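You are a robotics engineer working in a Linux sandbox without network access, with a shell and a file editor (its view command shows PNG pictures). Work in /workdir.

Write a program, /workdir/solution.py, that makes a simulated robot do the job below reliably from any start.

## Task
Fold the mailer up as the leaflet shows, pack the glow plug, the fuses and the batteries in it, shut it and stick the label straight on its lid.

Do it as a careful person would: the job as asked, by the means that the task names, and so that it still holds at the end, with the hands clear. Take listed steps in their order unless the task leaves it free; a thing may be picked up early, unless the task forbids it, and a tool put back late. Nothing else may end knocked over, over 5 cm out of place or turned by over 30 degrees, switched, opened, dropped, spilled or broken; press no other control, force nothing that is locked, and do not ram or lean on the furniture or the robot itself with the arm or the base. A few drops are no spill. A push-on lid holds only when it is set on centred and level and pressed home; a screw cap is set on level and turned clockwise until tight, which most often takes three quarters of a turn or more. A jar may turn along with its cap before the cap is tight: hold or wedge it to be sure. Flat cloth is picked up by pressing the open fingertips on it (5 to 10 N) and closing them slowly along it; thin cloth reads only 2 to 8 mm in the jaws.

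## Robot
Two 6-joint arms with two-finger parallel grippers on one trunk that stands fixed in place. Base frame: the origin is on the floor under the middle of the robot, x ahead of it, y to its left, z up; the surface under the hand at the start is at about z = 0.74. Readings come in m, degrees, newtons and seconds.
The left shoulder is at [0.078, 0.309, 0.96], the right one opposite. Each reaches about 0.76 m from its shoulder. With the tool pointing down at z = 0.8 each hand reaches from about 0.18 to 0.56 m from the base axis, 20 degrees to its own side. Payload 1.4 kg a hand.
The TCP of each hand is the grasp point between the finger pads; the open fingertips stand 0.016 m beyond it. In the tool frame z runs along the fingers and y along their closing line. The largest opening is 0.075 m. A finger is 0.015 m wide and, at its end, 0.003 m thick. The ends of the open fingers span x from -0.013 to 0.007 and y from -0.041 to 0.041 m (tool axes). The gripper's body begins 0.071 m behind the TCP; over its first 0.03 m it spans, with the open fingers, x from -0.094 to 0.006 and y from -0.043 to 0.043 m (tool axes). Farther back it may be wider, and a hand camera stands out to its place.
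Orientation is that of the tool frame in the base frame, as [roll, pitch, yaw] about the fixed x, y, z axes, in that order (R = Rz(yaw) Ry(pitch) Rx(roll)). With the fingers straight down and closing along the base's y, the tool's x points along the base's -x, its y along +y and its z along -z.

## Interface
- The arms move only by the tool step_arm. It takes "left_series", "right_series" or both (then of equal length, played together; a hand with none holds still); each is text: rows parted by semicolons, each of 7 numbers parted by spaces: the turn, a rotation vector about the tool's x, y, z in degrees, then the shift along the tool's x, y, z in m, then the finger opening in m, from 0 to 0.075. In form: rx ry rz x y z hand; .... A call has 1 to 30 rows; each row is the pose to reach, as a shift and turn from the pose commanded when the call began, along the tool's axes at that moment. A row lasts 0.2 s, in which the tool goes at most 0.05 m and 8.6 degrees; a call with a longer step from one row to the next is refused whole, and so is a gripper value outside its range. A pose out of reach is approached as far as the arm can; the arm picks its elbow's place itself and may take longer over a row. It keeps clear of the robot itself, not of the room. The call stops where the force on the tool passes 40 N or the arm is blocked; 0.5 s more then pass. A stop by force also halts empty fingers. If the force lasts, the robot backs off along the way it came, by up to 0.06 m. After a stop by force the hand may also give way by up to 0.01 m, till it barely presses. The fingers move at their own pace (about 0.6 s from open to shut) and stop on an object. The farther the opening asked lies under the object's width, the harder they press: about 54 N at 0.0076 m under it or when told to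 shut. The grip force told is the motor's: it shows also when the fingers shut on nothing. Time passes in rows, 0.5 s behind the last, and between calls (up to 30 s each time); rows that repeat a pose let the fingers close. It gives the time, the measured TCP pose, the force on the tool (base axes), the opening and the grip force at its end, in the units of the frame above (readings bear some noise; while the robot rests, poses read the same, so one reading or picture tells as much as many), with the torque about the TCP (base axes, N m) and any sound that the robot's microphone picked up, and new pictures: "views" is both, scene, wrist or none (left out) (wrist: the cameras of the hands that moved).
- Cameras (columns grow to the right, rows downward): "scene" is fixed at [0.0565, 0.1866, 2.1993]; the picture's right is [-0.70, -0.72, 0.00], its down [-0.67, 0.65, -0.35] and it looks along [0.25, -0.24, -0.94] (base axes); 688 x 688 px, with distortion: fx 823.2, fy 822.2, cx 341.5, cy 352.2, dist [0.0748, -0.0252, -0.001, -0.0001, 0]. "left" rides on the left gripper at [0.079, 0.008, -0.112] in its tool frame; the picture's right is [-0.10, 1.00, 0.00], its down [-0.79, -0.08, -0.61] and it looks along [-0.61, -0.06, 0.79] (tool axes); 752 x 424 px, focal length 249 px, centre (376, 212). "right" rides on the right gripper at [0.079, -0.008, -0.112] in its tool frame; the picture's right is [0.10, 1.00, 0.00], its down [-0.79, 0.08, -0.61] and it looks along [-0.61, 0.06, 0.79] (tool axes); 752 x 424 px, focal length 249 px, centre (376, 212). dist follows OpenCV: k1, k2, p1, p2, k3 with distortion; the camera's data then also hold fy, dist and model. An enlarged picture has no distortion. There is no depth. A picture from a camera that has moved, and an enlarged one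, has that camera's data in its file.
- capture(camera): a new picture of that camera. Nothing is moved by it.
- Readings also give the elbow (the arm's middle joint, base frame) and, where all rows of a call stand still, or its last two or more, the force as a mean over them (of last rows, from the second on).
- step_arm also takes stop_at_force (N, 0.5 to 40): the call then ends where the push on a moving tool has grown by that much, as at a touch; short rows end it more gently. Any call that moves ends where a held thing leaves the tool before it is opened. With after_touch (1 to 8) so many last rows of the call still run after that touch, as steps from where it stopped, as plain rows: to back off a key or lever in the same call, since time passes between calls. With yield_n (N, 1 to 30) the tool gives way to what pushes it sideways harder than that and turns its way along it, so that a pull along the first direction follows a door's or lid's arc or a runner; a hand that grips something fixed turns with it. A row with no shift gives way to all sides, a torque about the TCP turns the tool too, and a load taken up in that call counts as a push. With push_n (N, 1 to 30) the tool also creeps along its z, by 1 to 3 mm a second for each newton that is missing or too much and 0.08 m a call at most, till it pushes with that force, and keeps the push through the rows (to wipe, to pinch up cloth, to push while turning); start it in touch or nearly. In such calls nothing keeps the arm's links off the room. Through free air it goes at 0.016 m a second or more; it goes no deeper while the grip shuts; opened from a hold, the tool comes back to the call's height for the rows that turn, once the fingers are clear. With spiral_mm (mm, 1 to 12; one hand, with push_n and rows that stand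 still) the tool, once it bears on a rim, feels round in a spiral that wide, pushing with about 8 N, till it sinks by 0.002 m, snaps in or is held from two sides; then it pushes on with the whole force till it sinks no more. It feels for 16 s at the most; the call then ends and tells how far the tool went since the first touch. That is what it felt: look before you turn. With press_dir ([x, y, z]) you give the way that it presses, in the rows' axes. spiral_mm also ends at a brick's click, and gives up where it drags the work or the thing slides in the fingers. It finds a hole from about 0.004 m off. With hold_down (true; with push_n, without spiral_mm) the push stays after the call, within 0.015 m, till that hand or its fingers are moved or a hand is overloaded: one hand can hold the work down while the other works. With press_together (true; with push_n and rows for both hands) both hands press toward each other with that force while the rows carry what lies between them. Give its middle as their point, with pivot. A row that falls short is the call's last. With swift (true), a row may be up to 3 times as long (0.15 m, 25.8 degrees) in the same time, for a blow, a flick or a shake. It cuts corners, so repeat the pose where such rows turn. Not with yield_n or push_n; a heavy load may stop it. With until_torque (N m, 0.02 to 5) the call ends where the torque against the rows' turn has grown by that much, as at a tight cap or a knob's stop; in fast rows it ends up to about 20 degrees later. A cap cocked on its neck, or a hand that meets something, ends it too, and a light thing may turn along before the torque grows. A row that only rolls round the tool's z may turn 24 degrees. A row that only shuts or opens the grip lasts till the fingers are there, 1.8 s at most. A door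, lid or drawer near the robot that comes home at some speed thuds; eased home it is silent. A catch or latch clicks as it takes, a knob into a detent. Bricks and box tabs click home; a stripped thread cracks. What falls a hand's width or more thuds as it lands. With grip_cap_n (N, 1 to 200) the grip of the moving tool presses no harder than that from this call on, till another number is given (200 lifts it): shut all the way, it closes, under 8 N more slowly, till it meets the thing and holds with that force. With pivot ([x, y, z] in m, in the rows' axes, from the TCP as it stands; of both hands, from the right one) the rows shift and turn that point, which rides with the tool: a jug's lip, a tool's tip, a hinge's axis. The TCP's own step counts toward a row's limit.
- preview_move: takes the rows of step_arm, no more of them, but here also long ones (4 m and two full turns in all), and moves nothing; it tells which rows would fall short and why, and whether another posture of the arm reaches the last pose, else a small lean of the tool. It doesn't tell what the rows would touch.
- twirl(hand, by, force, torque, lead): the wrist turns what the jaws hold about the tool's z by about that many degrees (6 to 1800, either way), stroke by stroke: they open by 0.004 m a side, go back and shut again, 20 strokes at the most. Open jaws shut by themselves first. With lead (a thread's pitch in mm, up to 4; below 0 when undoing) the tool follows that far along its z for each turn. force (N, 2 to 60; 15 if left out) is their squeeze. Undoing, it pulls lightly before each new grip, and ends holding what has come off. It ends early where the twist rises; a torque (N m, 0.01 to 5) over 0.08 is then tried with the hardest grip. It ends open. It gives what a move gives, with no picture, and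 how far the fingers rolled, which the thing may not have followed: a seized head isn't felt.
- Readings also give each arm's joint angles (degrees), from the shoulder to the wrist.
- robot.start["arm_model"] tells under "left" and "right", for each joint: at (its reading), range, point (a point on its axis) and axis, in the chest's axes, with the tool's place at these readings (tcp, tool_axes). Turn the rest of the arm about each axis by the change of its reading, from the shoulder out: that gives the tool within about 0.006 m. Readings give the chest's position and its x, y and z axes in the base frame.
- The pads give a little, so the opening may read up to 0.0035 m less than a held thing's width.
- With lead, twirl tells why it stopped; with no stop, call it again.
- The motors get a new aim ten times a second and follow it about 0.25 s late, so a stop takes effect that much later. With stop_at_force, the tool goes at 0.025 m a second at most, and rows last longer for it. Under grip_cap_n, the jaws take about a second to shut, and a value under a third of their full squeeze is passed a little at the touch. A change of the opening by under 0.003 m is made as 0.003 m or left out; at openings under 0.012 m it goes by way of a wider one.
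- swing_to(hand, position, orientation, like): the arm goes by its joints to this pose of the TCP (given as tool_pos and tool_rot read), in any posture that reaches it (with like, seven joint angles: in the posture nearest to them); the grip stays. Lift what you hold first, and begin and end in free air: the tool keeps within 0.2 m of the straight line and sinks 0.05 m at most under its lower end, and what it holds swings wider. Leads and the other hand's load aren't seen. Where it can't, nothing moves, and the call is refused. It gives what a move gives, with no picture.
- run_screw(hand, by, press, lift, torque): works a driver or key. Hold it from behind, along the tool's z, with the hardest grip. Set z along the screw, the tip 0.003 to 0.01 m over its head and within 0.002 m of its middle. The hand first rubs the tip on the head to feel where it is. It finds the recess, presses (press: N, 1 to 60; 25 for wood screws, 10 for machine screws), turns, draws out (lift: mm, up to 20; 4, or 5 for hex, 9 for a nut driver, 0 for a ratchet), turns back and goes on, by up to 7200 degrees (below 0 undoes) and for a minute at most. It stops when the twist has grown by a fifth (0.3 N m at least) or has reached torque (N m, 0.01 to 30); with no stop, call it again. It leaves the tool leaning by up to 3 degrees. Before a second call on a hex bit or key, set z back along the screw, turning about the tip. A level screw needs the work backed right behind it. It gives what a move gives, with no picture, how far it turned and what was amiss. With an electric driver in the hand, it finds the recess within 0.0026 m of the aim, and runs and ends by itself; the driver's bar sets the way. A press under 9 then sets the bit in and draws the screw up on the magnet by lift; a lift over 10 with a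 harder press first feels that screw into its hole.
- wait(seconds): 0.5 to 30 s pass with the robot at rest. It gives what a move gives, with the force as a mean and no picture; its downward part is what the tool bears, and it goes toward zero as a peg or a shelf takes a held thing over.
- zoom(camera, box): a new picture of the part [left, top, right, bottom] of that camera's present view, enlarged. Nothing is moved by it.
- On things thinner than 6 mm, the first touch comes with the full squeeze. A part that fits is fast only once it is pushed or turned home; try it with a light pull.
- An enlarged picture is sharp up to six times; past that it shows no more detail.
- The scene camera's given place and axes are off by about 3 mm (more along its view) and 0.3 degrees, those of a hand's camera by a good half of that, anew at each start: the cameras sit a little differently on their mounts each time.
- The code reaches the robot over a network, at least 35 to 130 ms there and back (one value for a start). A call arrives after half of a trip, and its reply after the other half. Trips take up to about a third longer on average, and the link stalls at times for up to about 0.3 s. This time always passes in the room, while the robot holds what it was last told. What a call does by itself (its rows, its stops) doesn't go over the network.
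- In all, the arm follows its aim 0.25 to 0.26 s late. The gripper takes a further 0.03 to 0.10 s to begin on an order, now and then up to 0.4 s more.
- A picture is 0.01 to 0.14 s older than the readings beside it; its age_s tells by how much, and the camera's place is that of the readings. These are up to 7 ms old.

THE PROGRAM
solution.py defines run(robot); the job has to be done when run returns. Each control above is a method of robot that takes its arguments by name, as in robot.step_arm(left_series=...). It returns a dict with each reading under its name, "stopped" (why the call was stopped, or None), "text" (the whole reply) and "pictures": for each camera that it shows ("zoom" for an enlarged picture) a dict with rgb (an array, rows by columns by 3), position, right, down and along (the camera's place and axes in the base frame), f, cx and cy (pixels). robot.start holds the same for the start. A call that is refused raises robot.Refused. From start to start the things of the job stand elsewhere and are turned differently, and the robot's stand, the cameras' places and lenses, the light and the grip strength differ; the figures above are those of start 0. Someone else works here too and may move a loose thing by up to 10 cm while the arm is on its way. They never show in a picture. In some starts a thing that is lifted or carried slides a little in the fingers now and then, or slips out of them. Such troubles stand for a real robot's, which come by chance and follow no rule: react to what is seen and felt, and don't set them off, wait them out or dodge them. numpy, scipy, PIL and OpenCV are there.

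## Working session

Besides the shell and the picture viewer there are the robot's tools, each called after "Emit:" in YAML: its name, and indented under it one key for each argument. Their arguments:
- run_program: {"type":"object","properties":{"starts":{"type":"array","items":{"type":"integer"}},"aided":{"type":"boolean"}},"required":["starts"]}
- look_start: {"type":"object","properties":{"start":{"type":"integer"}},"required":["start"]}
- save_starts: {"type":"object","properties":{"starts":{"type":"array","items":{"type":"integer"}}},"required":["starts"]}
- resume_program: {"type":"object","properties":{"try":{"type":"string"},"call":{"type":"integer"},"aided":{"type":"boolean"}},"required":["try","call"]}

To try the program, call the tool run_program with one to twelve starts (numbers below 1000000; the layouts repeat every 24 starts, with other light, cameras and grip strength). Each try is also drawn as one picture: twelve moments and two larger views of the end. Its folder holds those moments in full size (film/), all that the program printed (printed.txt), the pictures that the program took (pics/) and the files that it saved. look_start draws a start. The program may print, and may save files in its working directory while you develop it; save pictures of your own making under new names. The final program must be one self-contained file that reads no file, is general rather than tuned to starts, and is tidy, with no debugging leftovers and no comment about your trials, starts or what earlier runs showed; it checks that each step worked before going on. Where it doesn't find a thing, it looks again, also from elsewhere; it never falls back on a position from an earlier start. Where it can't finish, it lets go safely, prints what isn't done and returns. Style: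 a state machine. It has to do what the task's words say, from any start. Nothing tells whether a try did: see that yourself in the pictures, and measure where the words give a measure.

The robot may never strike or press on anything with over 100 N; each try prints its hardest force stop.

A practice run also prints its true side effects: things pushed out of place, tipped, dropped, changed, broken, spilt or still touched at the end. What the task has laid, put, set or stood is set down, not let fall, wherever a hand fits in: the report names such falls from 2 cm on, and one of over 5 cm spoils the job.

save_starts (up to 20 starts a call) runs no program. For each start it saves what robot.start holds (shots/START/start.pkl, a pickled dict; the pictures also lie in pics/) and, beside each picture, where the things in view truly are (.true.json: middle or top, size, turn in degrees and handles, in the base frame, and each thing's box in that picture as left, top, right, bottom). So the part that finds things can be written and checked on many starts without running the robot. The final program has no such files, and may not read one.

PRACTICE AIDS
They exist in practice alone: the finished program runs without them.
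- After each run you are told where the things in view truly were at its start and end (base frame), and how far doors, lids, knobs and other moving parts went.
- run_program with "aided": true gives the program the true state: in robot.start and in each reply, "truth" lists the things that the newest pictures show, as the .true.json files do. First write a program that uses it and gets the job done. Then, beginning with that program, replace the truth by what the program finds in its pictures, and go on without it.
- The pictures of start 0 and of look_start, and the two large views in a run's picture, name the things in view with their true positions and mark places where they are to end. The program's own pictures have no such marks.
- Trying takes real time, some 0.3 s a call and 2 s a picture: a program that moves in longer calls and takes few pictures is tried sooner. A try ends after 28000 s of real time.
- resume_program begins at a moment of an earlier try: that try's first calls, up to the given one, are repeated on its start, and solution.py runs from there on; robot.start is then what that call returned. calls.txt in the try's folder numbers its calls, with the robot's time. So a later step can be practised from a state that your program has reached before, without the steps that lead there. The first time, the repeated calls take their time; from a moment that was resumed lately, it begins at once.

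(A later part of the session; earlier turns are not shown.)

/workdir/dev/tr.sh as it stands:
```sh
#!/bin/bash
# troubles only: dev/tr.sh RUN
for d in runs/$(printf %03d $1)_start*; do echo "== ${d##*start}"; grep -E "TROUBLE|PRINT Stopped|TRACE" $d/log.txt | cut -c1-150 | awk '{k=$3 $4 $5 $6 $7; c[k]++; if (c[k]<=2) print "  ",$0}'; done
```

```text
truly, at the start (base frame, m): mailer middle [0.526, 0.04, 0.741], turned 74.0 degrees; glow plug middle [0.348, 0.369, 0.749], turned -117.0 degrees; mailer inside top [0.522, 0.041, 0.743], turned 74.0 degrees; fuses middle [0.438, 0.427, 0.748], turned 154.0 degrees; batteries middle [0.582, 0.396, 0.748], turned 38.0 degrees; label middle [0.454, -0.271, 0.815], turned -93.0 degrees; label feeder middle [0.495, -0.273, 0.777], turned -93.0 degrees; mailer left inner wall middle [0.476, -0.14, 0.741], turned to 0.0 degrees (shut 90.0, open 0.0); mailer left wall top middle [0.484, -0.109, 0.741], turned to 0.0 degrees (shut 90.0, open 0.0); mailer left back ear middle [0.414, -0.048, 0.741], turned to 0.0 degrees (shut 90.0, open 0.0); mailer left outer wall middle [0.493, -0.078, 0.741], turned to -0.0 degrees (shut 90.0, open 0.0); mailer left lid wing middle [0.334, -0.014, 0.741], turned to 0.0 degrees (shut 90.0, open 0.0)
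truly, at the end (base frame, m): label middle [0.423, -0.033, 0.799], turned -90.0 degrees; label feeder middle [0.495, -0.273, 0.777], turned -93.0 degrees; mailer right wall top middle [0.415, -0.116, 0.8], turned to 80.4 degrees (shut 90.0, open 0.0); mailer left wall top middle [0.422, 0.064, 0.8], turned to 89.4 degrees (shut 90.0, open 0.0); mailer right outer wall middle [0.415, -0.119, 0.771], turned to 89.6 degrees (shut 90.0, open 0.0); mailer left outer wall middle [0.422, 0.067, 0.771], turned to 89.5 degrees (shut 90.0, open 0.0); mailer right inner wall middle [0.415, -0.112, 0.772], turned to 98.8 degrees (shut 90.0, open 0.0); mailer left inner wall middle [0.422, 0.06, 0.771], turned to 89.9 degrees (shut 90.0, open 0.0); mailer left lid wing middle [0.422, 0.052, 0.776], turned to 101.1 degrees (shut 90.0, open 0.0); mailer front wall middle [0.362, -0.024, 0.77], turned to 89.4 degrees (shut 90.0, open 0.0); mailer tuck flap middle [0.365, -0.024, 0.769], turned to 88.0 degrees (shut 90.0, open 0.0); mailer lid middle [0.419, -0.026, 0.797], turned to 91.5 degrees (shut 90.0, open 0.0); mailer back wall middle [0.474, -0.028, 0.771], turned to 90.9 degrees (shut 90.0, open 0.0)
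truly, parts that move: mailer left inner wall turns from 90 (shut) to 0 (open) degrees: 0 at the start, -1.6 to 107.3 on the way, 89.9 at the end; mailer left wall top turns from 90 (shut) to 0 (open) degrees: 0 at the start, 0 to 99.6 on the way, 89.4 at the end; mailer left back ear turns from 90 (shut) to 0 (open) degrees: 0 at the start, -0.7 to 158.2 on the way, 89.5 at the end; mailer left outer wall turns from 90 (shut) to 0 (open) degrees: -0 at the start, -0 to 90.5 on the way, 89.5 at the end; mailer left lid wing turns from 90 (shut) to 0 (open) degrees: 0 at the start, 0 to 172 on the way, 101.1 at the end; mailer left front ear turns from 90 (shut) to 0 (open) degrees: -0 at the start, -14.1 to 142.3 on the way, 89.5 at the end; mailer back wall turns from 90 (shut) to 0 (open) degrees: -0 at the start, -0 to 134.6 on the way, 90.9 at the end; mailer lid turns from 90 (shut) to 0 (open) degrees: -0 at the start, -10.3 to 91.5 on the way, 91.5 at the end

start 208: the program ran to its end; ended at 1176 s after 769 calls; force stops 0; side effects: none; picture: runs/138_start208/film.png
truly, at the start (base frame, m): mailer middle [0.468, 0.114, 0.741], turned 32.0 degrees; glow plug middle [0.573, 0.411, 0.749], turned -18.0 degrees; mailer inside top [0.465, 0.118, 0.743], turned 32.0 degrees; fuses middle [0.434, 0.454, 0.748], turned 2.0 degrees; batteries middle [0.527, 0.52, 0.748], turned 24.0 degrees; label middle [0.459, -0.262, 0.815], turned -77.0 degrees; mailer left inner wall middle [0.31, 0.014, 0.741], turned to 0.0 degrees (shut 90.0, open 0.0); mailer left wall top middle [0.337, 0.031, 0.741], turned to 0.0 degrees (shut 90.0, open 0.0); mailer left outer wall middle [0.364, 0.049, 0.741], turned to -0.0 degrees (shut 90.0,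 open 0.0); mailer left back ear middle [0.326, 0.124, 0.741], turned to 0.0 degrees (shut 90.0, open 0.0); mailer left front ear middle [0.416, -0.018, 0.741], turned to -0.0 degrees (shut 90.0, open 0.0); mailer left lid wing middle [0.289, 0.203, 0.741], turned to 0.0 degrees (shut 90.0, open 0.0); mailer back wall middle [0.422, 0.187, 0.741], turned to -0.0 degrees (shut 90.0, open 0.0); mailer front wall middle [0.513, 0.043, 0.741], turned to 0.0 degrees (shut 90.0, open 0.0); mailer lid middle [0.377, 0.257, 0.741], turned to -0.0 degrees (shut 90.0, open 0.0); mailer tuck flap middle [0.334, 0.325, 0.741], turned to -0.0 degrees (shut 90.0, open 0.0)
truly, at the end (base frame, m): mailer middle [0.414, -0.024, 0.741], turned -93.0 degrees; label middle [0.412, -0.03, 0.799], turned -90.0 degrees; label feeder middle [0.498, -0.253, 0.777], turned -77.0 degrees; mailer right wall top middle [0.41, -0.114, 0.8], turned to 80.7 degrees (shut 90.0, open 0.0); mailer left wall top middle [0.418, 0.067, 0.799], turned to 90.8 degrees (shut 90.0, open 0.0); mailer right outer wall middle [0.41, -0.117, 0.771], turned to 89.6 degrees (shut 90.0, open 0.0); mailer left outer wall middle [0.419, 0.07, 0.771], turned to 89.5 degrees (shut 90.0, open 0.0); mailer right inner wall middle [0.41, -0.11, 0.772], turned to 98.5 degrees (shut 90.0, open 0.0); mailer left inner wall middle [0.418, 0.063, 0.771], turned to 88.5 degrees (shut 90.0, open 0.0); mailer left lid wing middle [0.418, 0.055, 0.776], turned to 100.1 degrees (shut 90.0, open 0.0); mailer front wall middle [0.357, -0.021, 0.77], turned to 89.4 degrees (shut 90.0, open 0.0); mailer tuck flap middle [0.36, -0.021, 0.769], turned to 88.0 degrees (shut 90.0, open 0.0); mailer lid middle [0.415, -0.024, 0.797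], turned to 91.5 degrees (shut 90.0, open 0.0); mailer back wall middle [0.47, -0.026, 0.771], turned to 90.9 degrees (shut 90.0, open 0.0)
truly, parts that move: mailer left inner wall turns from 90 (shut) to 0 (open) degrees: 0 at the start, -0.9 to 106.9 on the way, 88.5 at the end; mailer left wall top turns from 90 (shut) to 0 (open) degrees: 0 at the start, 0 to 99.4 on the way, 90.8 at the end; mailer left outer wall turns from 90 (shut) to 0 (open) degrees: -0 at the start, -0 to 90.5 on the way, 89.5 at the end; mailer left back ear turns from 90 (shut) to 0 (open) degrees: 0 at the start, -0.1 to 152.4 on the way, 89.5 at the end; mailer left front ear turns from 90 (shut) to 0 (open) degrees: -0 at the start, -4.3 to 161.8 on the way, 89.5 at the end; mailer left lid wing turns from 90 (shut) to 0 (open) degrees: 0 at the start, 0 to 172 on the way, 100.1 at the end; mailer back wall turns from 90 (shut) to 0 (open) degrees: -0 at the start, -0 to 134.2 on the way, 90.9 at the end; mailer front wall turns from 90 (shut) to 0 (open) degrees: 0 at the start, 0 to 136.9 on the way, 89.4 at the end

start 209: the program ran to its end; ended at 1392 s after 889 calls; force stops 0; side effects: none; picture: runs/138_start209/film.png
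truly, at the start (base frame, m): mailer middle [0.44, 0.1, 0.741], turned 34.0 degrees; glow plug middle [0.41, 0.392, 0.749], turned -175.0 degrees; mailer inside top [0.438, 0.104, 0.743], turned 34.0 degrees; fuses middle [0.553, 0.447, 0.748], turned -180.0 degrees; batteries middle [0.413, 0.481, 0.748], turned 6.0 degrees; label middle [0.59, -0.283, 0.815], turned -59.0 degrees; mailer left inner wall middle [0.285, -0.004, 0.741], turned to 0.0 degrees (shut 90.0, open 0.0); mailer left wall top middle [0.312, 0.014, 0.741], turned to 0.0 degrees (shut 90.0, open 0.0); mailer tuck flap middle [0.3, 0.307, 0.741], turned to -0.0 degrees (shut 90.0, open 0.0); mailer lid middle [0.345, 0.241, 0.741], turned to -0.0 degrees (shut 90.0, open 0.0); mailer left outer wall middle [0.338, 0.032, 0.741], turned to -0.0 degrees (shut 90.0, open 0.0); mailer left back ear middle [0.298, 0.106, 0.741], turned to 0.0 degrees (shut 90.0, open 0.0); mailer right lid wing middle [0.43, 0.299, 0.741], turned to 0.0 degrees (shut 90.0, open 0.0); mailer left front ear middle [0.392, -0.034, 0.741], turned to -0.0 degrees (shut 90.0, open 0.0); mailer left lid wing middle [0.259, 0.184, 0.741], turned to 0.0 degrees (shut 90.0, open 0.0); mailer back wall middle [0.392, 0.171, 0.741], turned to -0.0 degrees (shut 90.0, open 0.0)
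truly, at the end (base frame, m): label middle [0.425, -0.056, 0.799], turned -90.0 degrees; mailer left wall top middle [0.427, 0.038, 0.8], turned to 88.3 degrees (shut 90.0, open 0.0); mailer right wall top middle [0.423, -0.142, 0.8], turned to 80.3 degrees (shut 90.0, open 0.0); mailer left outer wall middle [0.428, 0.041, 0.771], turned to 89.5 degrees (shut 90.0, open 0.0); mailer right outer wall middle [0.423, -0.146, 0.771], turned to 89.6 degrees (shut 90.0, open 0.0); mailer right inner wall middle [0.423, -0.139, 0.772], turned to 98.9 degrees (shut 90.0, open 0.0); mailer left inner wall middle [0.427, 0.034, 0.771], turned to 91.0 degrees (shut 90.0, open 0.0); mailer left lid wing middle [0.428, 0.026, 0.776], turned to 100.0 degrees (shut 90.0, open 0.0); mailer front wall middle [0.368, -0.051, 0.77], turned to 89.4 degrees (shut 90.0, open 0.0); mailer tuck flap middle [0.371, -0.051, 0.769], turned to 88.0 degrees (shut 90.0, open 0.0); mailer lid middle [0.426, -0.052, 0.797], turned to 91.5 degrees (shut 90.0, open 0.0); label feeder middle [0.625, -0.262, 0.777], turned -59.0 degrees; mailer back wall middle [0.481, -0.054, 0.771], turned to 90.9 degrees (shut 90.0, open 0.0)
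truly, parts that move: mailer left inner wall turns from 90 (shut) to 0 (open) degrees: 0 at the start, -1.6 to 103.8 on the way, 91 at the end; mailer left wall top turns from 90 (shut) to 0 (open) degrees: 0 at the start, 0 to 99.5 on the way, 88.3 at the end; mailer tuck flap turns from 90 (shut) to 0 (open) degrees: -0 at the start, -0 to 113.6 on the way, 88 at the end; mailer lid turns from 90 (shut) to 0 (open) degrees: -0 at the start, -9.8 to 91.5 on the way, 91.5 at the end; mailer left outer wall turns from 90 (shut) to 0 (open) degrees: -0 at the start, -0 to 90.5 on the way, 89.5 at the end; mailer left back ear turns from 90 (shut) to 0 (open) degrees: 0 at the start, 0 to 135 on the way, 89.5 at the end; mailer right lid wing turns from 90 (shut) to 0 (open) degrees: 0 at the start, 0 to 172 on the way, 99.4 at the end; mailer left front ear turns from 90 (shut) to 0 (open) degrees: -0 at the start, -6.1 to 163.3 on the way, 89.5 at the end

start 210: the program ran to its end; ended at 1805 s after 1235 calls; force stops 1, the hardest at 40 N; side effects: none; picture: runs/138_start210/film.png
truly, at the start (base frame, m): mailer middle [0.488, 0.048, 0.741], turned 88.0 degrees; glow plug middle [0.277, 0.226, 0.749], turned -159.0 degrees; mailer inside top [0.484, 0.048, 0.743], turned 88.0 degrees; fuses middle [0.302, 0.39, 0.748], turned -84.0 degrees; batteries middle [0.366, 0.423, 0.748], turned -70.0 degrees; label middle [0.478, -0.397, 0.815], turned -104.0 degrees; mailer left lid wing middle [0.313, -0.048, 0.741], turned to 0.0 degrees (shut 90.0, open 0.0); mailer right lid wing middle [0.322, 0.158, 0.741], turned to 0.0 degrees (shut 90.0, open 0.0); mailer right back ear middle [0.408, 0.166, 0.741], turned to 0.0 degrees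 (shut 90.0, open 0.0); mailer tuck flap middle [0.238, 0.058, 0.741], turned to -0.0 degrees (shut 90.0, open 0.0); mailer lid middle [0.318, 0.055, 0.741], turned to -0.0 degrees (shut 90.0, open 0.0); mailer left back ear middle [0.399, -0.063, 0.741], turned to 0.0 degrees (shut 90.0, open 0.0); mailer back wall middle [0.402, 0.051, 0.741], turned to -0.0 degrees (shut 90.0, open 0.0); mailer right wall top middle [0.494, 0.202, 0.741], turned to 0.0 degrees (shut 90.0, open 0.0); mailer right inner wall middle [0.496, 0.234, 0.741], turned to 0.0 degrees (shut 90.0, open 0.0); mailer right outer wall middle [0.493, 0.17, 0.741], turned to -0.0 degrees (shut 90.0, open 0.0)
truly, at the end (base frame, m): mailer middle [0.431, -0.12, 0.741], turned -89.0 degrees; label middle [0.404, -0.397, 0.741], turned 103.0 degrees; label feeder middle [0.517, -0.407, 0.777], turned -104.0 degrees; mailer left wall top middle [0.429, -0.03, 0.799], turned to 92.9 degrees (shut 90.0, open 0.0); mailer right wall top middle [0.432, -0.21, 0.8], turned to 80.4 degrees (shut 90.0, open 0.0); mailer left outer wall middle [0.429, -0.027, 0.771], turned to 89.5 degrees (shut 90.0, open 0.0); mailer left inner wall middle [0.429, -0.034, 0.771], turned to 86.4 degrees (shut 90.0, open 0.0); mailer right outer wall middle [0.432, -0.214, 0.771], turned to 89.6 degrees (shut 90.0, open 0.0); mailer right inner wall middle [0.432, -0.206, 0.772], turned to 98.8 degrees (shut 90.0, open 0.0); mailer front wall middle [0.374, -0.121, 0.77], turned to 89.4 degrees (shut 90.0, open 0.0); mailer tuck flap middle [0.377, -0.121, 0.769], turned to 88.0 degrees (shut 90.0, open 0.0); mailer lid middle [0.431, -0.12, 0.797], turned to 91.5 degrees (shut 90.0, open 0.0); mailer back wall middle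 [0.487, -0.119, 0.771], turned to 90.9 degrees (shut 90.0, open 0.0)
truly, parts that move: mailer left lid wing turns from 90 (shut) to 0 (open) degrees: 0 at the start, 0 to 172 on the way, 100.1 at the end; mailer right lid wing turns from 90 (shut) to 0 (open) degrees: 0 at the start, 0 to 172 on the way, 99.1 at the end; mailer right back ear turns from 90 (shut) to 0 (open) degrees: 0 at the start, 0 to 144.8 on the way, 89.5 at the end; mailer tuck flap turns from 90 (shut) to 0 (open) degrees: -0 at the start, -0 to 112.9 on the way, 88 at the end; mailer lid turns from 90 (shut) to 0 (open) degrees: -0 at the start, -10.5 to 91.5 on the way, 91.5 at the end; mailer left back ear turns from 90 (shut) to 0 (open) degrees: 0 at the start, 0 to 150.5 on the way, 89.5 at the end; mailer back wall turns from 90 (shut) to 0 (open) degrees: -0 at the start, -0 to 134.1 on the way, 90.9 at the end; mailer right wall top turns from 90 (shut) to 0 (open) degrees: 0 at the start, -0.1 to 99.5 on the way, 80.4 at the end

start 211: the program ran to its end; ended at 1324 s after 892 calls; force stops 1, the hardest at 40 N; side effects: none; picture: runs/138_start211/film.png
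truly, at the start (base frame, m): mailer middle [0.417, -0.001, 0.741], turned -123.0 degrees; glow plug middle [0.359, 0.457, 0.749], turned -142.0 degrees; mailer inside top [0.42, -0.003, 0.743], turned -123.0 degrees; fuses middle [0.342, 0.332, 0.748], turned 22.0 degrees; batteries middle [0.631, 0.27, 0.748], turned 143.0 degrees; label middle [0.596, -0.271, 0.815], turned -122.0 degrees; mailer right outer wall middle [0.35, -0.104, 0.741], turned to -0.0 degrees (shut 90.0, open 0.0); mailer right front ear middle [0.284, -0.051, 0.741], turned to -0.0 degrees (shut 90.0, open 0.0); mailer right wall top middle [0.333, -0.131, 0.741], turned to 0.0 degrees (shut 90.0, open 0.0); mailer right inner wall middle [0.316, -0.157, 0.741], turned to 0.0 degrees (shut 90.0, open 0.0); mailer front wall middle [0.345, 0.046, 0.741], turned to 0.0 degrees (shut 90.0, open 0.0); mailer right back ear middle [0.425, -0.143, 0.741], turned to 0.0 degrees (shut 90.0, open 0.0); mailer back wall middle [0.489, -0.047, 0.741], turned to -0.0 degrees (shut 90.0, open 0.0); mailer left front ear middle [0.408, 0.141, 0.741], turned to -0.0 degrees (shut 90.0, open 0.0); mailer right lid wing middle [0.504, -0.18, 0.741], turned to 0.0 degrees (shut 90.0, open 0.0); mailer lid middle [0.559, -0.093, 0.741], turned to -0.0 degrees (shut 90.0, open 0.0)
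truly, at the end (base frame, m): mailer middle [0.41, -0.016, 0.741], turned -90.0 degrees; label middle [0.41, -0.013, 0.799], turned -86.0 degrees; mailer right wall top middle [0.41, -0.106, 0.8], turned to 81.2 degrees (shut 90.0, open 0.0); mailer left wall top middle [0.41, 0.074, 0.799], turned to 92.8 degrees (shut 90.0, open 0.0); mailer right outer wall middle [0.41, -0.109, 0.771], turned to 89.6 degrees (shut 90.0, open 0.0); mailer right inner wall middle [0.41, -0.102, 0.772], turned to 98.0 degrees (shut 90.0, open 0.0); mailer left outer wall middle [0.41, 0.078, 0.771], turned to 89.5 degrees (shut 90.0, open 0.0); mailer left inner wall middle [0.41, 0.07, 0.771], turned to 86.5 degrees (shut 90.0, open 0.0); mailer left lid wing middle [0.41, 0.062, 0.776], turned to 100.0 degrees (shut 90.0, open 0.0); mailer front wall middle [0.353, -0.016, 0.77], turned to 89.4 degrees (shut 90.0, open 0.0); mailer lid middle [0.411, -0.016, 0.797], turned to 91.5 degrees (shut 90.0, open 0.0); label feeder middle [0.631, -0.293, 0.777], turned -122.0 degrees; mailer back wall middle [0.466, -0.016, 0.771], turned to 90.9 degrees (shut 90.0, open 0.0)
truly, parts that move: mailer right outer wall turns from 90 (shut) to 0 (open) degrees: -0 at the start, -0 to 90.4 on the way, 89.6 at the end; mailer right front ear turns from 90 (shut) to 0 (open) degrees: -0 at the start, -3.8 to 153.4 on the way, 89.5 at the end; mailer right wall top turns from 90 (shut) to 0 (open) degrees: 0 at the start, 0 to 99.7 on the way, 81.2 at the end; mailer right inner wall turns from 90 (shut) to 0 (open) degrees: 0 at the start, -1 to 101.9 on the way, 98 at the end; mailer front wall turns from 90 (shut) to 0 (open) degrees: 0 at the start, 0 to 136.5 on the way, 89.4 at the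 end; mailer right back ear turns from 90 (shut) to 0 (open) degrees: 0 at the start, 0 to 140 on the way, 89.5 at the end; mailer back wall turns from 90 (shut) to 0 (open) degrees: -0 at the start, -0 to 133.6 on the way, 90.9 at the end; mailer left front ear turns from 90 (shut) to 0 (open) degrees: -0 at the start, -3.8 to 164.1 on the way, 89.5 at the end

start 212: the program ran to its end; ended at 1603 s after 1107 calls; force stops 0; side effects: none; picture: runs/138_start212/film.png
truly, at the start (base frame, m): mailer middle [0.43, 0.029, 0.741], turned 169.0 degrees; glow plug middle [0.342, 0.237, 0.749], turned 74.0 degrees; mailer inside top [0.43, 0.025, 0.743], turned 169.0 degrees; fuses middle [0.62, 0.158, 0.748], turned -116.0 degrees; batteries middle [0.474, 0.239, 0.748], turned -46.0 degrees; label middle [0.425, -0.518, 0.815], turned -54.0 degrees; mailer right front ear middle [0.333, 0.133, 0.741], turned to -0.0 degrees (shut 90.0, open 0.0); mailer front wall middle [0.446, 0.112, 0.741], turned to 0.0 degrees (shut 90.0, open 0.0); mailer right lid wing middle [0.297, -0.119, 0.741], turned to 0.0 degrees (shut 90.0, open 0.0); mailer lid middle [0.398, -0.138, 0.741], turned to -0.0 degrees (shut 90.0, open 0.0); mailer right back ear middle [0.302, -0.032, 0.741], turned to 0.0 degrees (shut 90.0, open 0.0); mailer right outer wall middle [0.31, 0.052, 0.741], turned to -0.0 degrees (shut 90.0, open 0.0); mailer right wall top middle [0.278, 0.058, 0.741], turned to -0.0 degrees (shut 90.0, open 0.0); mailer tuck flap middle [0.383, -0.217, 0.741], turned to -0.0 degrees (shut 90.0, open 0.0); mailer right inner wall middle [0.247, 0.064, 0.741], turned to -0.0 degrees (shut 90.0, open 0.0); mailer back wall middle [0.414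, -0.056, 0.741], turned to -0.0 degrees (shut 90.0, open 0.0)
truly, at the end (base frame, m): label middle [0.422, -0.143, 0.799], turned -91.0 degrees; label feeder middle [0.459, -0.494, 0.777], turned -54.0 degrees; mailer right wall top middle [0.418, -0.237, 0.8], turned to 80.7 degrees (shut 90.0, open 0.0); mailer left wall top middle [0.426, -0.057, 0.8], turned to 87.9 degrees (shut 90.0, open 0.0); mailer right outer wall middle [0.418, -0.24, 0.771], turned to 89.6 degrees (shut 90.0, open 0.0); mailer right inner wall middle [0.418, -0.233, 0.772], turned to 98.5 degrees (shut 90.0, open 0.0); mailer left outer wall middle [0.426, -0.053, 0.771], turned to 89.5 degrees (shut 90.0, open 0.0); mailer left inner wall middle [0.426, -0.061, 0.771], turned to 91.3 degrees (shut 90.0, open 0.0); mailer front wall middle [0.365, -0.144, 0.77], turned to 89.4 degrees (shut 90.0, open 0.0); mailer tuck flap middle [0.368, -0.144, 0.769], turned to 88.0 degrees (shut 90.0, open 0.0); mailer lid middle [0.423, -0.147, 0.797], turned to 91.5 degrees (shut 90.0, open 0.0); mailer back wall middle [0.478, -0.15, 0.771], turned to 90.9 degrees (shut 90.0, open 0.0)
truly, parts that move: mailer right front ear turns from 90 (shut) to 0 (open) degrees: -0 at the start, -14.1 to 147.4 on the way, 89.5 at the end; mailer front wall turns from 90 (shut) to 0 (open) degrees: 0 at the start, 0 to 141.6 on the way, 89.4 at the end; mailer right lid wing turns from 90 (shut) to 0 (open) degrees: 0 at the start, 0 to 172 on the way, 99.9 at the end; mailer lid turns from 90 (shut) to 0 (open) degrees: -0 at the start, -9.2 to 91.5 on the way, 91.5 at the end; mailer right back ear turns from 90 (shut) to 0 (open) degrees: 0 at the start, 0 to 147.5 on the way, 89.5 at the end;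 mailer right outer wall turns from 90 (shut) to 0 (open) degrees: -0 at the start, -0 to 90.5 on the way, 89.6 at the end; mailer right wall top turns from 90 (shut) to 0 (open) degrees: -0 at the start, -0.1 to 98.1 on the way, 80.7 at the end; mailer tuck flap turns from 90 (shut) to 0 (open) degrees: -0 at the start, -0 to 112.5 on the way, 88 at the end

start 213: the program ran to its end; ended at 1355 s after 866 calls; force stops 0; side effects: none; picture: runs/138_start213/film.png
truly, at the start (base frame, m): mailer middle [0.479, 0.113, 0.741], turned 30.0 degrees; glow plug middle [0.571, 0.367, 0.749], turned -19.0 degrees; mailer inside top [0.477, 0.117, 0.743], turned 30.0 degrees; fuses middle [0.349, 0.496, 0.748], turned 96.0 degrees; batteries middle [0.561, 0.467, 0.748], turned -168.0 degrees; label middle [0.654, -0.166, 0.815], turned -102.0 degrees; mailer left inner wall middle [0.318, 0.019, 0.741], turned to 0.0 degrees (shut 90.0, open 0.0); mailer left wall top middle [0.345, 0.035, 0.741], turned to -0.0 degrees (shut 90.0, open 0.0); mailer left outer wall middle [0.373, 0.052, 0.741], turned to -0.0 degrees (shut 90.0, open 0.0); mailer tuck flap middle [0.353, 0.329, 0.741], turned to -0.0 degrees (shut 90.0, open 0.0); mailer left back ear middle [0.337, 0.128, 0.741], turned to 0.0 degrees (shut 90.0, open 0.0); mailer left front ear middle [0.422, -0.017, 0.741], turned to -0.0 degrees (shut 90.0, open 0.0); mailer lid middle [0.393, 0.26, 0.741], turned to -0.0 degrees (shut 90.0, open 0.0); mailer left lid wing middle [0.304, 0.208, 0.741], turned to 0.0 degrees (shut 90.0, open 0.0); mailer right lid wing middle [0.482, 0.313, 0.741], turned to 0.0 degrees (shut 90.0, open 0.0); mailer back wall middle [0.436, 0.187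, 0.741], turned to -0.0 degrees (shut 90.0, open 0.0)
truly, at the end (base frame, m): label middle [0.41, -0.02, 0.799], turned -88.0 degrees; mailer right wall top middle [0.409, -0.107, 0.8], turned to 80.5 degrees (shut 90.0, open 0.0); mailer left wall top middle [0.411, 0.074, 0.8], turned to 81.5 degrees (shut 90.0, open 0.0); mailer right outer wall middle [0.409, -0.11, 0.771], turned to 89.6 degrees (shut 90.0, open 0.0); mailer left outer wall middle [0.411, 0.077, 0.771], turned to 89.6 degrees (shut 90.0, open 0.0); mailer right inner wall middle [0.409, -0.103, 0.772], turned to 98.7 degrees (shut 90.0, open 0.0); mailer left inner wall middle [0.411, 0.07, 0.772], turned to 97.7 degrees (shut 90.0, open 0.0); mailer left lid wing middle [0.412, 0.062, 0.776], turned to 99.3 degrees (shut 90.0, open 0.0); mailer front wall middle [0.353, -0.016, 0.77], turned to 89.4 degrees (shut 90.0, open 0.0); mailer tuck flap middle [0.356, -0.016, 0.769], turned to 88.0 degrees (shut 90.0, open 0.0); mailer lid middle [0.411, -0.017, 0.797], turned to 91.5 degrees (shut 90.0, open 0.0); mailer back wall middle [0.466, -0.017, 0.771], turned to 90.9 degrees (shut 90.0, open 0.0)
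truly, parts that move: mailer left inner wall turns from 90 (shut) to 0 (open) degrees: 0 at the start, -1.6 to 110.3 on the way, 97.7 at the end; mailer left wall top turns from 90 (shut) to 0 (open) degrees: -0 at the start, -0 to 99.6 on the way, 81.5 at the end; mailer left outer wall turns from 90 (shut) to 0 (open) degrees: -0 at the start, -0 to 90.5 on the way, 89.6 at the end; mailer tuck flap turns from 90 (shut) to 0 (open) degrees: -0 at the start, -0 to 113.3 on the way, 88 at the end; mailer left back ear turns from 90 (shut) to 0 (open) degrees: 0 at the start, 0 to 144.2 on the way, 89.5 at the end; mailer left front ear turns from 90 (shut) to 0 (open) degrees: -0 at the start, -10.6 to 161.6 on the way, 89.5 at the end; mailer lid turns from 90 (shut) to 0 (open) degrees: -0 at the start, -10.6 to 91.5 on the way, 91.5 at the end; mailer left lid wing turns from 90 (shut) to 0 (open) degrees: 0 at the start, 0 to 172 on the way, 99.3 at the end

start 214: the program ran to its end; ended at 831 s after 517 calls; force stops 0; side effects: none; picture: runs/138_start214/film.png
truly, at the start (base frame, m): mailer middle [0.377, -0.014, 0.741], turned -98.0 degrees; glow plug middle [0.358, 0.307, 0.749], turned 74.0 degrees; mailer inside top [0.381, -0.014, 0.743], turned -98.0 degrees; fuses middle [0.653, 0.159, 0.748], turned 16.0 degrees; batteries middle [0.53, 0.198, 0.748], turned 45.0 degrees; label middle [0.433, -0.455, 0.815], turned -56.0 degrees; mailer right front ear middle [0.277, -0.115, 0.741], turned to -0.0 degrees (shut 90.0, open 0.0); mailer right outer wall middle [0.359, -0.135, 0.741], turned to -0.0 degrees (shut 90.0, open 0.0); mailer right wall top middle [0.354, -0.167, 0.741], turned to 0.0 degrees (shut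 90.0, open 0.0); mailer left inner wall middle [0.404, 0.171, 0.741], turned to 0.0 degrees (shut 90.0, open 0.0); mailer right inner wall middle [0.349, -0.198, 0.741], turned to 0.0 degrees (shut 90.0, open 0.0); mailer left wall top middle [0.399, 0.139, 0.741], turned to 0.0 degrees (shut 90.0, open 0.0); mailer left front ear middle [0.31, 0.112, 0.741], turned to -0.0 degrees (shut 90.0, open 0.0); mailer left outer wall middle [0.395, 0.107, 0.741], turned to -0.0 degrees (shut 90.0, open 0.0); mailer front wall middle [0.292, -0.001, 0.741], turned to 0.0 degrees (shut 90.0, open 0.0); mailer right back ear middle [0.443, -0.14, 0.741], turned to 0.0 degrees (shut 90.0, open 0.0)
truly, at the end (base frame, m): mailer middle [0.425, 0.046, 0.741], turned -88.0 degrees; glow plug middle [0.494, 0.465, 0.751], turned 77.0 degrees; mailer inside top [0.429, 0.046, 0.743], turned -88.0 degrees; fuses middle [0.396, 0.5, 0.748], turned 16.0 degrees; batteries middle [0.568, 0.338, 0.748], turned 46.0 degrees; label middle [0.433, -0.455, 0.815], turned -56.0 degrees; mailer right inner wall middle [0.431, -0.14, 0.745], turned to -1.2 degrees (shut 90.0, open 0.0); mailer left inner wall middle [0.419, 0.233, 0.746], turned to -1.5 degrees (shut 90.0, open 0.0); mailer right wall top middle [0.43, -0.108, 0.742], turned to 7.3 degrees (shut 90.0, open 0.0); mailer right front ear middle [0.383, -0.047, 0.777], turned to 84.5 degrees (shut 90.0, open 0.0); label feeder middle [0.467, -0.432, 0.777], turned -56.0 degrees; mailer left wall top middle [0.42, 0.201, 0.742], turned to 9.0 degrees (shut 90.0, open 0.0); mailer left front ear middle [0.377, 0.131, 0.777], turned to 98.6 degrees (shut 90.0, open 0.0); mailer right outer wall middle [0.429, -0.076, 0.742],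 turned to 0.0 degrees (shut 90.0, open 0.0); mailer left outer wall middle [0.421, 0.169, 0.742], turned to 0.0 degrees (shut 90.0, open 0.0); mailer right back ear middle [0.479, -0.043, 0.778], turned to 86.5 degrees (shut 90.0, open 0.0)
truly, parts that move: mailer right front ear turns from 90 (shut) to 0 (open) degrees: -0 at the start, -2.6 to 148.3 on the way, 84.5 at the end; mailer right outer wall turns from 90 (shut) to 0 (open) degrees: -0 at the start, -0.1 to 0.1 on the way, 0 at the end; mailer right wall top turns from 90 (shut) to 0 (open) degrees: 0 at the start, 0 to 7.3 on the way, 7.3 at the end; mailer left inner wall turns from 90 (shut) to 0 (open) degrees: 0 at the start, -1.6 to 0 on the way, -1.5 at the end; mailer right inner wall turns from 90 (shut) to 0 (open) degrees: 0 at the start, -1.6 to 0.1 on the way, -1.2 at the end; mailer left wall top turns from 90 (shut) to 0 (open) degrees: 0 at the start, 0 to 9 on the way, 9 at the end; mailer left front ear turns from 90 (shut) to 0 (open) degrees: -0 at the start, -2.6 to 171.8 on the way, 98.6 at the end; mailer left outer wall turns from 90 (shut) to 0 (open) degrees: -0 at the start, -0 to 0.1 on the way, 0 at the end

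start 215: the program ran to its end; ended at 1309 s after 863 calls; force stops 0; side effects: none; picture: runs/138_start215/film.png
truly, at the start (base frame, m): mailer middle [0.461, -0.016, 0.741], turned -80.0 degrees; glow plug middle [0.603, 0.339, 0.749], turned 98.0 degrees; mailer inside top [0.465, -0.015, 0.743], turned -80.0 degrees; fuses middle [0.688, 0.2, 0.748], turned -101.0 degrees; batteries middle [0.609, 0.213, 0.748], turned -153.0 degrees; label middle [0.613, -0.315, 0.815], turned -99.0 degrees; mailer right front ear middle [0.397, -0.143, 0.741], turned to -0.0 degrees (shut 90.0, open 0.0); mailer front wall middle [0.377, -0.03, 0.741], turned to 0.0 degrees (shut 90.0, open 0.0); mailer left inner wall middle [0.43, 0.168, 0.741], turned to 0.0 degrees (shut 90.0, open 0.0); mailer right outer wall middle [0.481, -0.137, 0.741], turned to -0.0 degrees (shut 90.0, open 0.0); mailer left wall top middle [0.435, 0.137, 0.741], turned to 0.0 degrees (shut 90.0, open 0.0); mailer left front ear middle [0.359, 0.083, 0.741], turned to -0.0 degrees (shut 90.0, open 0.0); mailer right wall top middle [0.487, -0.169, 0.741], turned to 0.0 degrees (shut 90.0, open 0.0); mailer left outer wall middle [0.441, 0.105, 0.741], turned to -0.0 degrees (shut 90.0, open 0.0); mailer right inner wall middle [0.492, -0.2, 0.741], turned to 0.0 degrees (shut 90.0, open 0.0); mailer right back ear middle [0.563, -0.115, 0.741], turned to 0.0 degrees (shut 90.0, open 0.0)
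truly, at the end (base frame, m): mailer middle [0.424, -0.002, 0.741], turned -86.0 degrees; label middle [0.422, -0.002, 0.799], turned -83.0 degrees; mailer left wall top middle [0.418, 0.088, 0.8], turned to 86.4 degrees (shut 90.0, open 0.0); mailer right wall top middle [0.43, -0.092, 0.8], turned to 80.4 degrees (shut 90.0, open 0.0); mailer left outer wall middle [0.418, 0.091, 0.771], turned to 89.5 degrees (shut 90.0, open 0.0); mailer right outer wall middle [0.431, -0.096, 0.771], turned to 89.6 degrees (shut 90.0, open 0.0); mailer right inner wall middle [0.43, -0.089, 0.772], turned to 98.8 degrees (shut 90.0, open 0.0); mailer left inner wall middle [0.418, 0.084, 0.771], turned to 92.9 degrees (shut 90.0, open 0.0); mailer left lid wing middle [0.42, 0.076, 0.776], turned to 99.0 degrees (shut 90.0, open 0.0); mailer front wall middle [0.368, -0.006, 0.77], turned to 89.4 degrees (shut 90.0, open 0.0); mailer tuck flap middle [0.371, -0.006, 0.769], turned to 88.0 degrees (shut 90.0, open 0.0); mailer lid middle [0.425, -0.002, 0.797], turned to 91.5 degrees (shut 90.0, open 0.0); label feeder middle [0.653, -0.321, 0.777], turned -99.0 degrees; mailer back wall middle [0.48, 0.001, 0.771], turned to 90.9 degrees (shut 90.0, open 0.0)
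truly, parts that move: mailer right front ear turns from 90 (shut) to 0 (open) degrees: -0 at the start, -5.5 to 148.9 on the way, 89.5 at the end; mailer front wall turns from 90 (shut) to 0 (open) degrees: 0 at the start, 0 to 137.5 on the way, 89.4 at the end; mailer left inner wall turns from 90 (shut) to 0 (open) degrees: 0 at the start, -1.6 to 110.3 on the way, 92.9 at the end; mailer right outer wall turns from 90 (shut) to 0 (open) degrees: -0 at the start, -0 to 90.4 on the way, 89.6 at the end; mailer left wall top turns from 90 (shut) to 0 (open) degrees: 0 at the start, 0 to 99.1 on the way, 86.4 at the end; mailer left front ear turns from 90 (shut) to 0 (open) degrees: -0 at the start, -5.5 to 171.7 on the way, 89.5 at the end; mailer right wall top turns from 90 (shut) to 0 (open) degrees: 0 at the start, 0 to 99 on the way, 80.4 at the end; mailer left outer wall turns from 90 (shut) to 0 (open) degrees: -0 at the start, -0.1 to 90.5 on the way, 89.5 at the end
```

```bash
cd /workdir; dev/tr.sh 138; cat runs/138_start214/printed.txt; cat runs/138_start210/printed.txt; grep -n "label plan" -A70 runs/138_start210/log.txt | cut -c1-220 | head -120
```

```text
== 204
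   1014.0 TROUBLE set_carton_in Trouble('stopped in row 9 (left hand): the held thing left the tool; the commanded pose is now the measured one') 
== 205
   441.4 TROUBLE move_carton Trouble('the fuses cannot be moved') 
   505.6 TROUBLE move_carton Trouble('the fuses cannot be moved') 
== 206
== 207
== 208
== 209
== 210
   622.8 TROUBLE fold_ears Trouble('the fingers did not get behind the right front ear') 
   662.1 TROUBLE fold_ears Trouble('the fingers did not get behind the right front ear') 
   1511.8 TROUBLE peel_label Trouble('stopped in row 2 (right hand): the force on the tool passed its limit at 40 N (the readings are from after the stop
   1598.9 TROUBLE peel_label Trouble('the label cannot be found') 
   1680.6 TROUBLE peel_label Trouble('the label cannot be found') 
   1792.4 PRINT Stopped: smoothing the label: it is not seen to lie straight on the lid
== 211
   333.2 TROUBLE raise_walls Trouble('stopped in row 10 (left hand): the force on the tool passed its limit at 40 N (the readings are from after the stop
== 212
== 213
   725.1 TROUBLE roll_sides Trouble('the fingers did not get behind the left inner') 
   757.1 TROUBLE roll_sides Trouble('the fingers did not get behind the left inner') 
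== 214
   659.6 TROUBLE roll_sides Trouble('the fingers did not get behind the right inner') 
   730.6 TROUBLE roll_sides Trouble('the fingers did not get behind the right inner') 
   813.0 PRINT Stopped: bending the right outer to 70 degrees: it does not succeed
== 215
418:1481.1 label plan (np.float64(26.89110425356867), (0, 20, 56))
419-1497.5   spot label right (array([ 465. , -413.3,   81.3]), -105)
420-1501.1   spot label right (array([ 464.3, -413.4,   80.3]), -104)
421-1507.5 ('astride', array([  0.3, -18.4,   3.5]), 54.0, (array([ 478., -397.,  815.]), -104.0, 0))
422-1510.9 ('taken', array([ -0.1, -25.8,   4.6]), 13.700000000000001, (array([ 478., -397.,  818.]), -104.0, 3))
423-1511.8 STOPPED stopped in row 2 (right hand): the force on the tool passed its limit at 40 N (the readings are from after the stop); the commanded pose is now the measured one
424-1511.8 TROUBLE peel_label Trouble('stopped in row 2 (right hand): the force on the tool passed its limit at 40 N (the readings are from after the stop); the commanded pose is now the measured one') 
425-1511.8 -- peel_label > recover | Rto=88(80) Rin=92(99) @424,-7,-88 @424,1,-87 t0 c1001
426-1522.2 RESYNC left 1.0 [-0.6 -0.3 -2.8]
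427-1524.1 RESYNC right 1.0 [-2.1  0.8 -3.1]
428-1526.0   see92 lr ok 676/52 d1,0,0 fl=102(88) Rto=88(80) Rin=92(99) Lto=88(93) Lin=92(86)
429-1526.0 -- recover | fl=102(88) Rto=88(80) Rin=92(99) @424,-7,-88 @424,1,-87 t0 c1013
430:1526.0 label plan (np.float64(25.55591200583668), (180, 20, 56))
431-1526.0 move [424.5  -6.6] -88.1 -> [425. -45.] -88.1
432-1533.8 tracks ('right', array([0., 0.]), array([424.5,  -6.6]), array([425., -45.]), 3, -141, 22)
433-1537.9   see93 lr ok 517/56 d-1,0,0 fl=83(88) Rto=88(80) Rin=92(99) Lto=88(93) Lin=92(86)
434-1548.6 landed (array([ 3.9,  4.7, 15.3]), array([ 0. , -0.9, 23.7]))
435-1550.3 hauling lag [17] r [24.5  8.3 78.1] aim [38.4 -0.7 62.7] F [-6.6  1.3 16.7] | fr=89 ba=91 li=92 fl=88 Rou=90 Rto=80 Rin=99 Rwi=99 Lto=93 Lin=86 Lwi=100 @432,-22,-88 t0
436-1551.6 hauling lag [6] r [42.2  4.1 78.2] aim [52.3 -9.8 62.7] F [-6.1  1.  14.9] | fr=89 ba=91 li=92 fl=88 Rou=90 Rto=80 Rin=99 Rwi=99 Lto=93 Lin=86 Lwi=100 @429,-40,-88 t0
437-1552.8 hauled [424.1 -42.9 -88. ] @429,-40,-88 t0
438-1556.9   see94 lr ok 471/67 d-13,18,-1 fl=83(89) Rto=88(80) Rin=92(99) Lto=88(93) Lin=92(86)
439-1556.9 -- move_mailer | fl=83(89) Rto=88(80) Rin=92(99) @411,-25,-89 @412,-13,-88 t0 c1035
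440:1556.9 label plan (np.float64(26.120450040992463), (180, 20, 56))
441-1570.2   spot label right None
442-1577.2   spot label right None
443-1577.2   spot label scene None
444-1580.3   spot label right None
445-1580.3   spot label scene None
446-1583.6   spot label right None
447-1583.6   spot label scene None
448-1587.6   spot label right None
449-1587.6   spot label scene None
450-1591.0   spot label right None
451-1591.0   spot label scene None
452-1595.4   spot label right None
453-1595.4   spot label scene None
454-1598.9   spot label right None
455-1598.9   spot label scene None
456-1598.9 TROUBLE peel_label Trouble('the label cannot be found') 
457-1598.9 -- peel_label > recover | fl=83(89) Rto=88(80) Rin=92(99) @411,-25,-89 @412,-13,-88 t0 c1073
458-1607.5   see95 lr ok 697/29 d2,0,1 li=87(91) fl=82(89) Rto=88(80) Rin=92(99) Lto=88(93) Lin=92(86)
459-1607.5 -- recover | li=87(91) fl=82(89) Rto=88(80) Rin=92(99) @414,-25,-89 @412,-13,-88 t0 c1081
460:1607.5 label plan (np.float64(24.47579549211725), (180, 0, 56))
461-1607.5 move [413.9 -24.6] -88.6 -> [ 425. -130.] -88.6
462-1614.7 tracks ('right', array([0., 0.]), array([413.9, -24.6]), array([ 425., -130.]), 6, -142, 22)
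463-1618.8   see96 lr ok 477/42 d-2,-0,-0 li=92(91) fl=83(89) Rto=88(80) Rin=92(99) Lto=88(93) Lin=92(86)
464-1628.1 landed (array([-1.5,  1. ,  1.7]), array([-1.5,  0.6, 13.2]))
465-1631.2 hauling lag [6] r [109.4  12.7  64.5] aim [105.6   8.6  62.7] F [-5.8  1.1 10.9] | fr=89 ba=91 li=92 fl=88 Rou=90 Rto=80 Rin=99 Rwi=99 Lou=90 Lto=93 Lin=86 Lwi=100 @431,-120,-89 t0
466-1632.4 hauling lag [4] r [108.4  12.   64.9] aim [101.8   4.6  62.7] F [-3.   2.7  9.8] | fr=89 ba=91 li=92 fl=88 Rou=90 Rto=80 Rin=99 Rwi=99 Lou=90 Lto=93 Lin=86 Lwi=100 @431,-120,-89 t0
467-1632.4 hauled [ 424.5 -112.   -88.8] @431,-120,-89 t0
468-1636.5   see97 lr ok 560/22 d5,-13,-0 fl=83(88) Rto=88(80) Rin=92(99) Lto=88(93) Lin=92(86)
469-1636.5 -- move_mailer | li=92(92) Rto=88(80) Rin=92(99) @429,-125,-89 @431,-120,-89 t0 c1102
470:1636.5 label plan (np.float64(28.71363306931204), (180, 0, 56))
471-1652.6   spot label right None
472-1660.0   spot label right None
473-1660.0   spot label scene None
474-1663.0   spot label right None
475-1663.0   spot label scene None
476-1666.3   spot label right None
477-1666.3   spot label scene None
478-1670.3   spot label right None
479-1670.3   spot label scene None
480-1673.8   spot label right None
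481-1673.8   spot label scene None
482-1677.1   spot label right None
483-1677.1   spot label scene None
484-1680.6   spot label right None
485-1680.6   spot label scene None
486-1680.6 TROUBLE peel_label Trouble('the label cannot be found') 
487-1680.6 -- peel_label > recover | Rto=88(80) Rin=92(99) @429,-125,-89 @431,-120,-89 t0 c1141
488-1690.7   see98 lr ok 742/42 d-2,-3,-0 fl=83(88) Rto=88(80) Rin=92(99) Lto=88(93) Lin=92(86)
489-1690.7 -- recover | Rto=88(80) Rin=92(99) @427,-129,-89 @431,-120,-89 t0 c1150
490:1690.7 label plan (np.float64(25.713633069312074), (180, 0, 56))
491-1707.8   spot label right None
492-1710.5   spot label right None
493-1715.0 ('astride', array([  0.4, -19.2,   2.6]), 53.6, (array([ 404., -397.,  741.]), 103.0, 1))
494-1718.4 ('taken', array([ -0.6, -27.5,   4.2]), 13.899999999999999, (array([ 404., -397.,  741.]), 103.0, 1))
495-1720.1 ('shut', array([ -0.4, -30.1,  -1.5]), 0.0, (array([ 404., -397.,  741.]), 103.0, 1))
496-1723.9 peeled 0.0 ('peeled', array([  0.3, -68.6, 104.8]), 0.0, (array([ 404., -397.,  741.]), 103.0, 1))
497-1725.0 -- peel_label | Rto=88(80) Rin=92(99) @427,-129,-89 @431,-120,-89 t0 c1170
498-1731.6   see99 lr ok 415/33 d-2,-0,-0 fl=83(88) Rto=88(80) Rin=92(99) Lto=88(93) Lin=92(86)
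499-1744.2 laid r [  6.2 -31.3  60.6] aim [  4.  -27.3  66.2] F [0.1 0.7 3. ] | fr=89 ba=91 li=92 fl=88 Rou=90 Rto=80 Rin=99 Lou=90 Lto=93 Lin=86 Lwi=100 @431,-120,-89 t0
500-1749.2 hold l [-2.8 29.2 65. ] aim [-5.  31.5 65.1] F [0.8 0.5 4.9] | fr=89 ba=91 li=92 fl=88 Rou=90 Rto=80 Rin=99 Lou=90 Lto=93 Lin=86 Lwi=100 @431,-120,-89 t0
501-1749.2    !hands 20 row 1/12
502-1752.3 -- lay_label | Rto=88(80) Rin=92(99) @425,-129,-90 @431,-120,-89 t0 c1191
503-1759.3   see100 lr ok 380/47 d-0,1,0 fl=83(88) Rto=88(80) Rin=92(99) Lto=88(93) Lin=92(86)
504-1763.6 hold r [72.3 -5.1 61.1] aim [70.   0.  64.2] F [ 1.7 -0.9 15. ] | fr=89 ba=91 li=92 fl=88 RF=90 Rou=90 Rto=80 Rin=99 Rwi=99 Lou=90 Lto=93 Lin=86 Lwi=100 @431,-120,-89 t0
505-1767.2 hold l [ 4.8 32.  66.5] aim [ 3.  32.  65.1] F [-0.9  0.   7.3] | fr=89 ba=91 li=92 fl=88 RF=90 Rou=90 Rto=80 Rin=99 Rwi=99 Lou=90 Lto=93 Lin=86 Lwi=100 @431,-120,-89 t0
506-1769.5 wiped l [  5.4 -44.6  65. ] aim [  3.  -36.   65.1] F [1.6 2.5 5.9] | fr=89 ba=91 li=92 fl=88 RF=90 Rou=90 Rto=80 Rin=99 Rwi=99 Lou=90 Lto=93 Lin=86 Lwi=100 @431,-120,-89 t0
507-1773.6   see101 lr ok 285/28 d-1,-0,0 fl=83(88) Rto=88(80) Rin=92(99) Lto=88(93) Lin=92(86)
508-1773.6   on lid left None
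509-1773.6   on lid right (array([229.8, 585.4,  60.8]), np.float64(3.877778720848332))
510-1773.6   on lid scene None
511-1773.6 -- smooth_label | Rto=88(80) Rin=92(99) @424,-128,-89  c1210
512-1778.2   see102 lr ok 375/45 d1,0,0 fl=83(88) Rto=88(80) Rin=92(99) Lto=88(93) Lin=92(86)
513-1782.4 hold r [71.8 -5.2 60.6] aim [70.   0.  64.2] F [ 3.  -1.7 18.8] | fr=89 ba=91 li=92 fl=88 RF=90 Rou=90 Rto=80 Rin=99 Rwi=99 Lou=90 Lto=93 Lin=86 Lwi=100 @431,-120,-89 t0
514-1786.1 hold l [ 5.2 32.  65.3] aim [ 3.  32.  65.1] F [0.5 0.2 8.4] | fr=89 ba=91 li=92 fl=88 RF=90 Rou=90 Rto=80 Rin=99 Rwi=99 Lou=90 Lto=93 Lin=86 Lwi=100 @431,-120,-89 t0
515-1788.4 wiped l [  5.1 -44.5  63.4] aim [  3.  -36.   65.1] F [2.  1.9 5.7] | fr=89 ba=91 li=92 fl=88 RF=90 Rou=90 Rto=80 Rin=99 Rwi=99 Lou=90 Lto=93 Lin=86 Lwi=100 @431,-120,-89 t0
516-1792.4   see103 lr ok 291/28 d-0,-0,-0 fl=83(88) Rto=88(80) Rin=92(99) Lto=88(93) Lin=92(86)
517-1792.4   on lid left None
518-1792.4   on lid right None
519-1792.4   on lid scene None
520-1792.4 -- smooth_label | Rto=88(80) Rin=92(99) @424,-128,-89  c1228
521-1792.4 PRINT Stopped: smoothing the label: it is not seen to lie straight on the lid
522-1805.0 PRINT Not done: sticking the label down straight
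```

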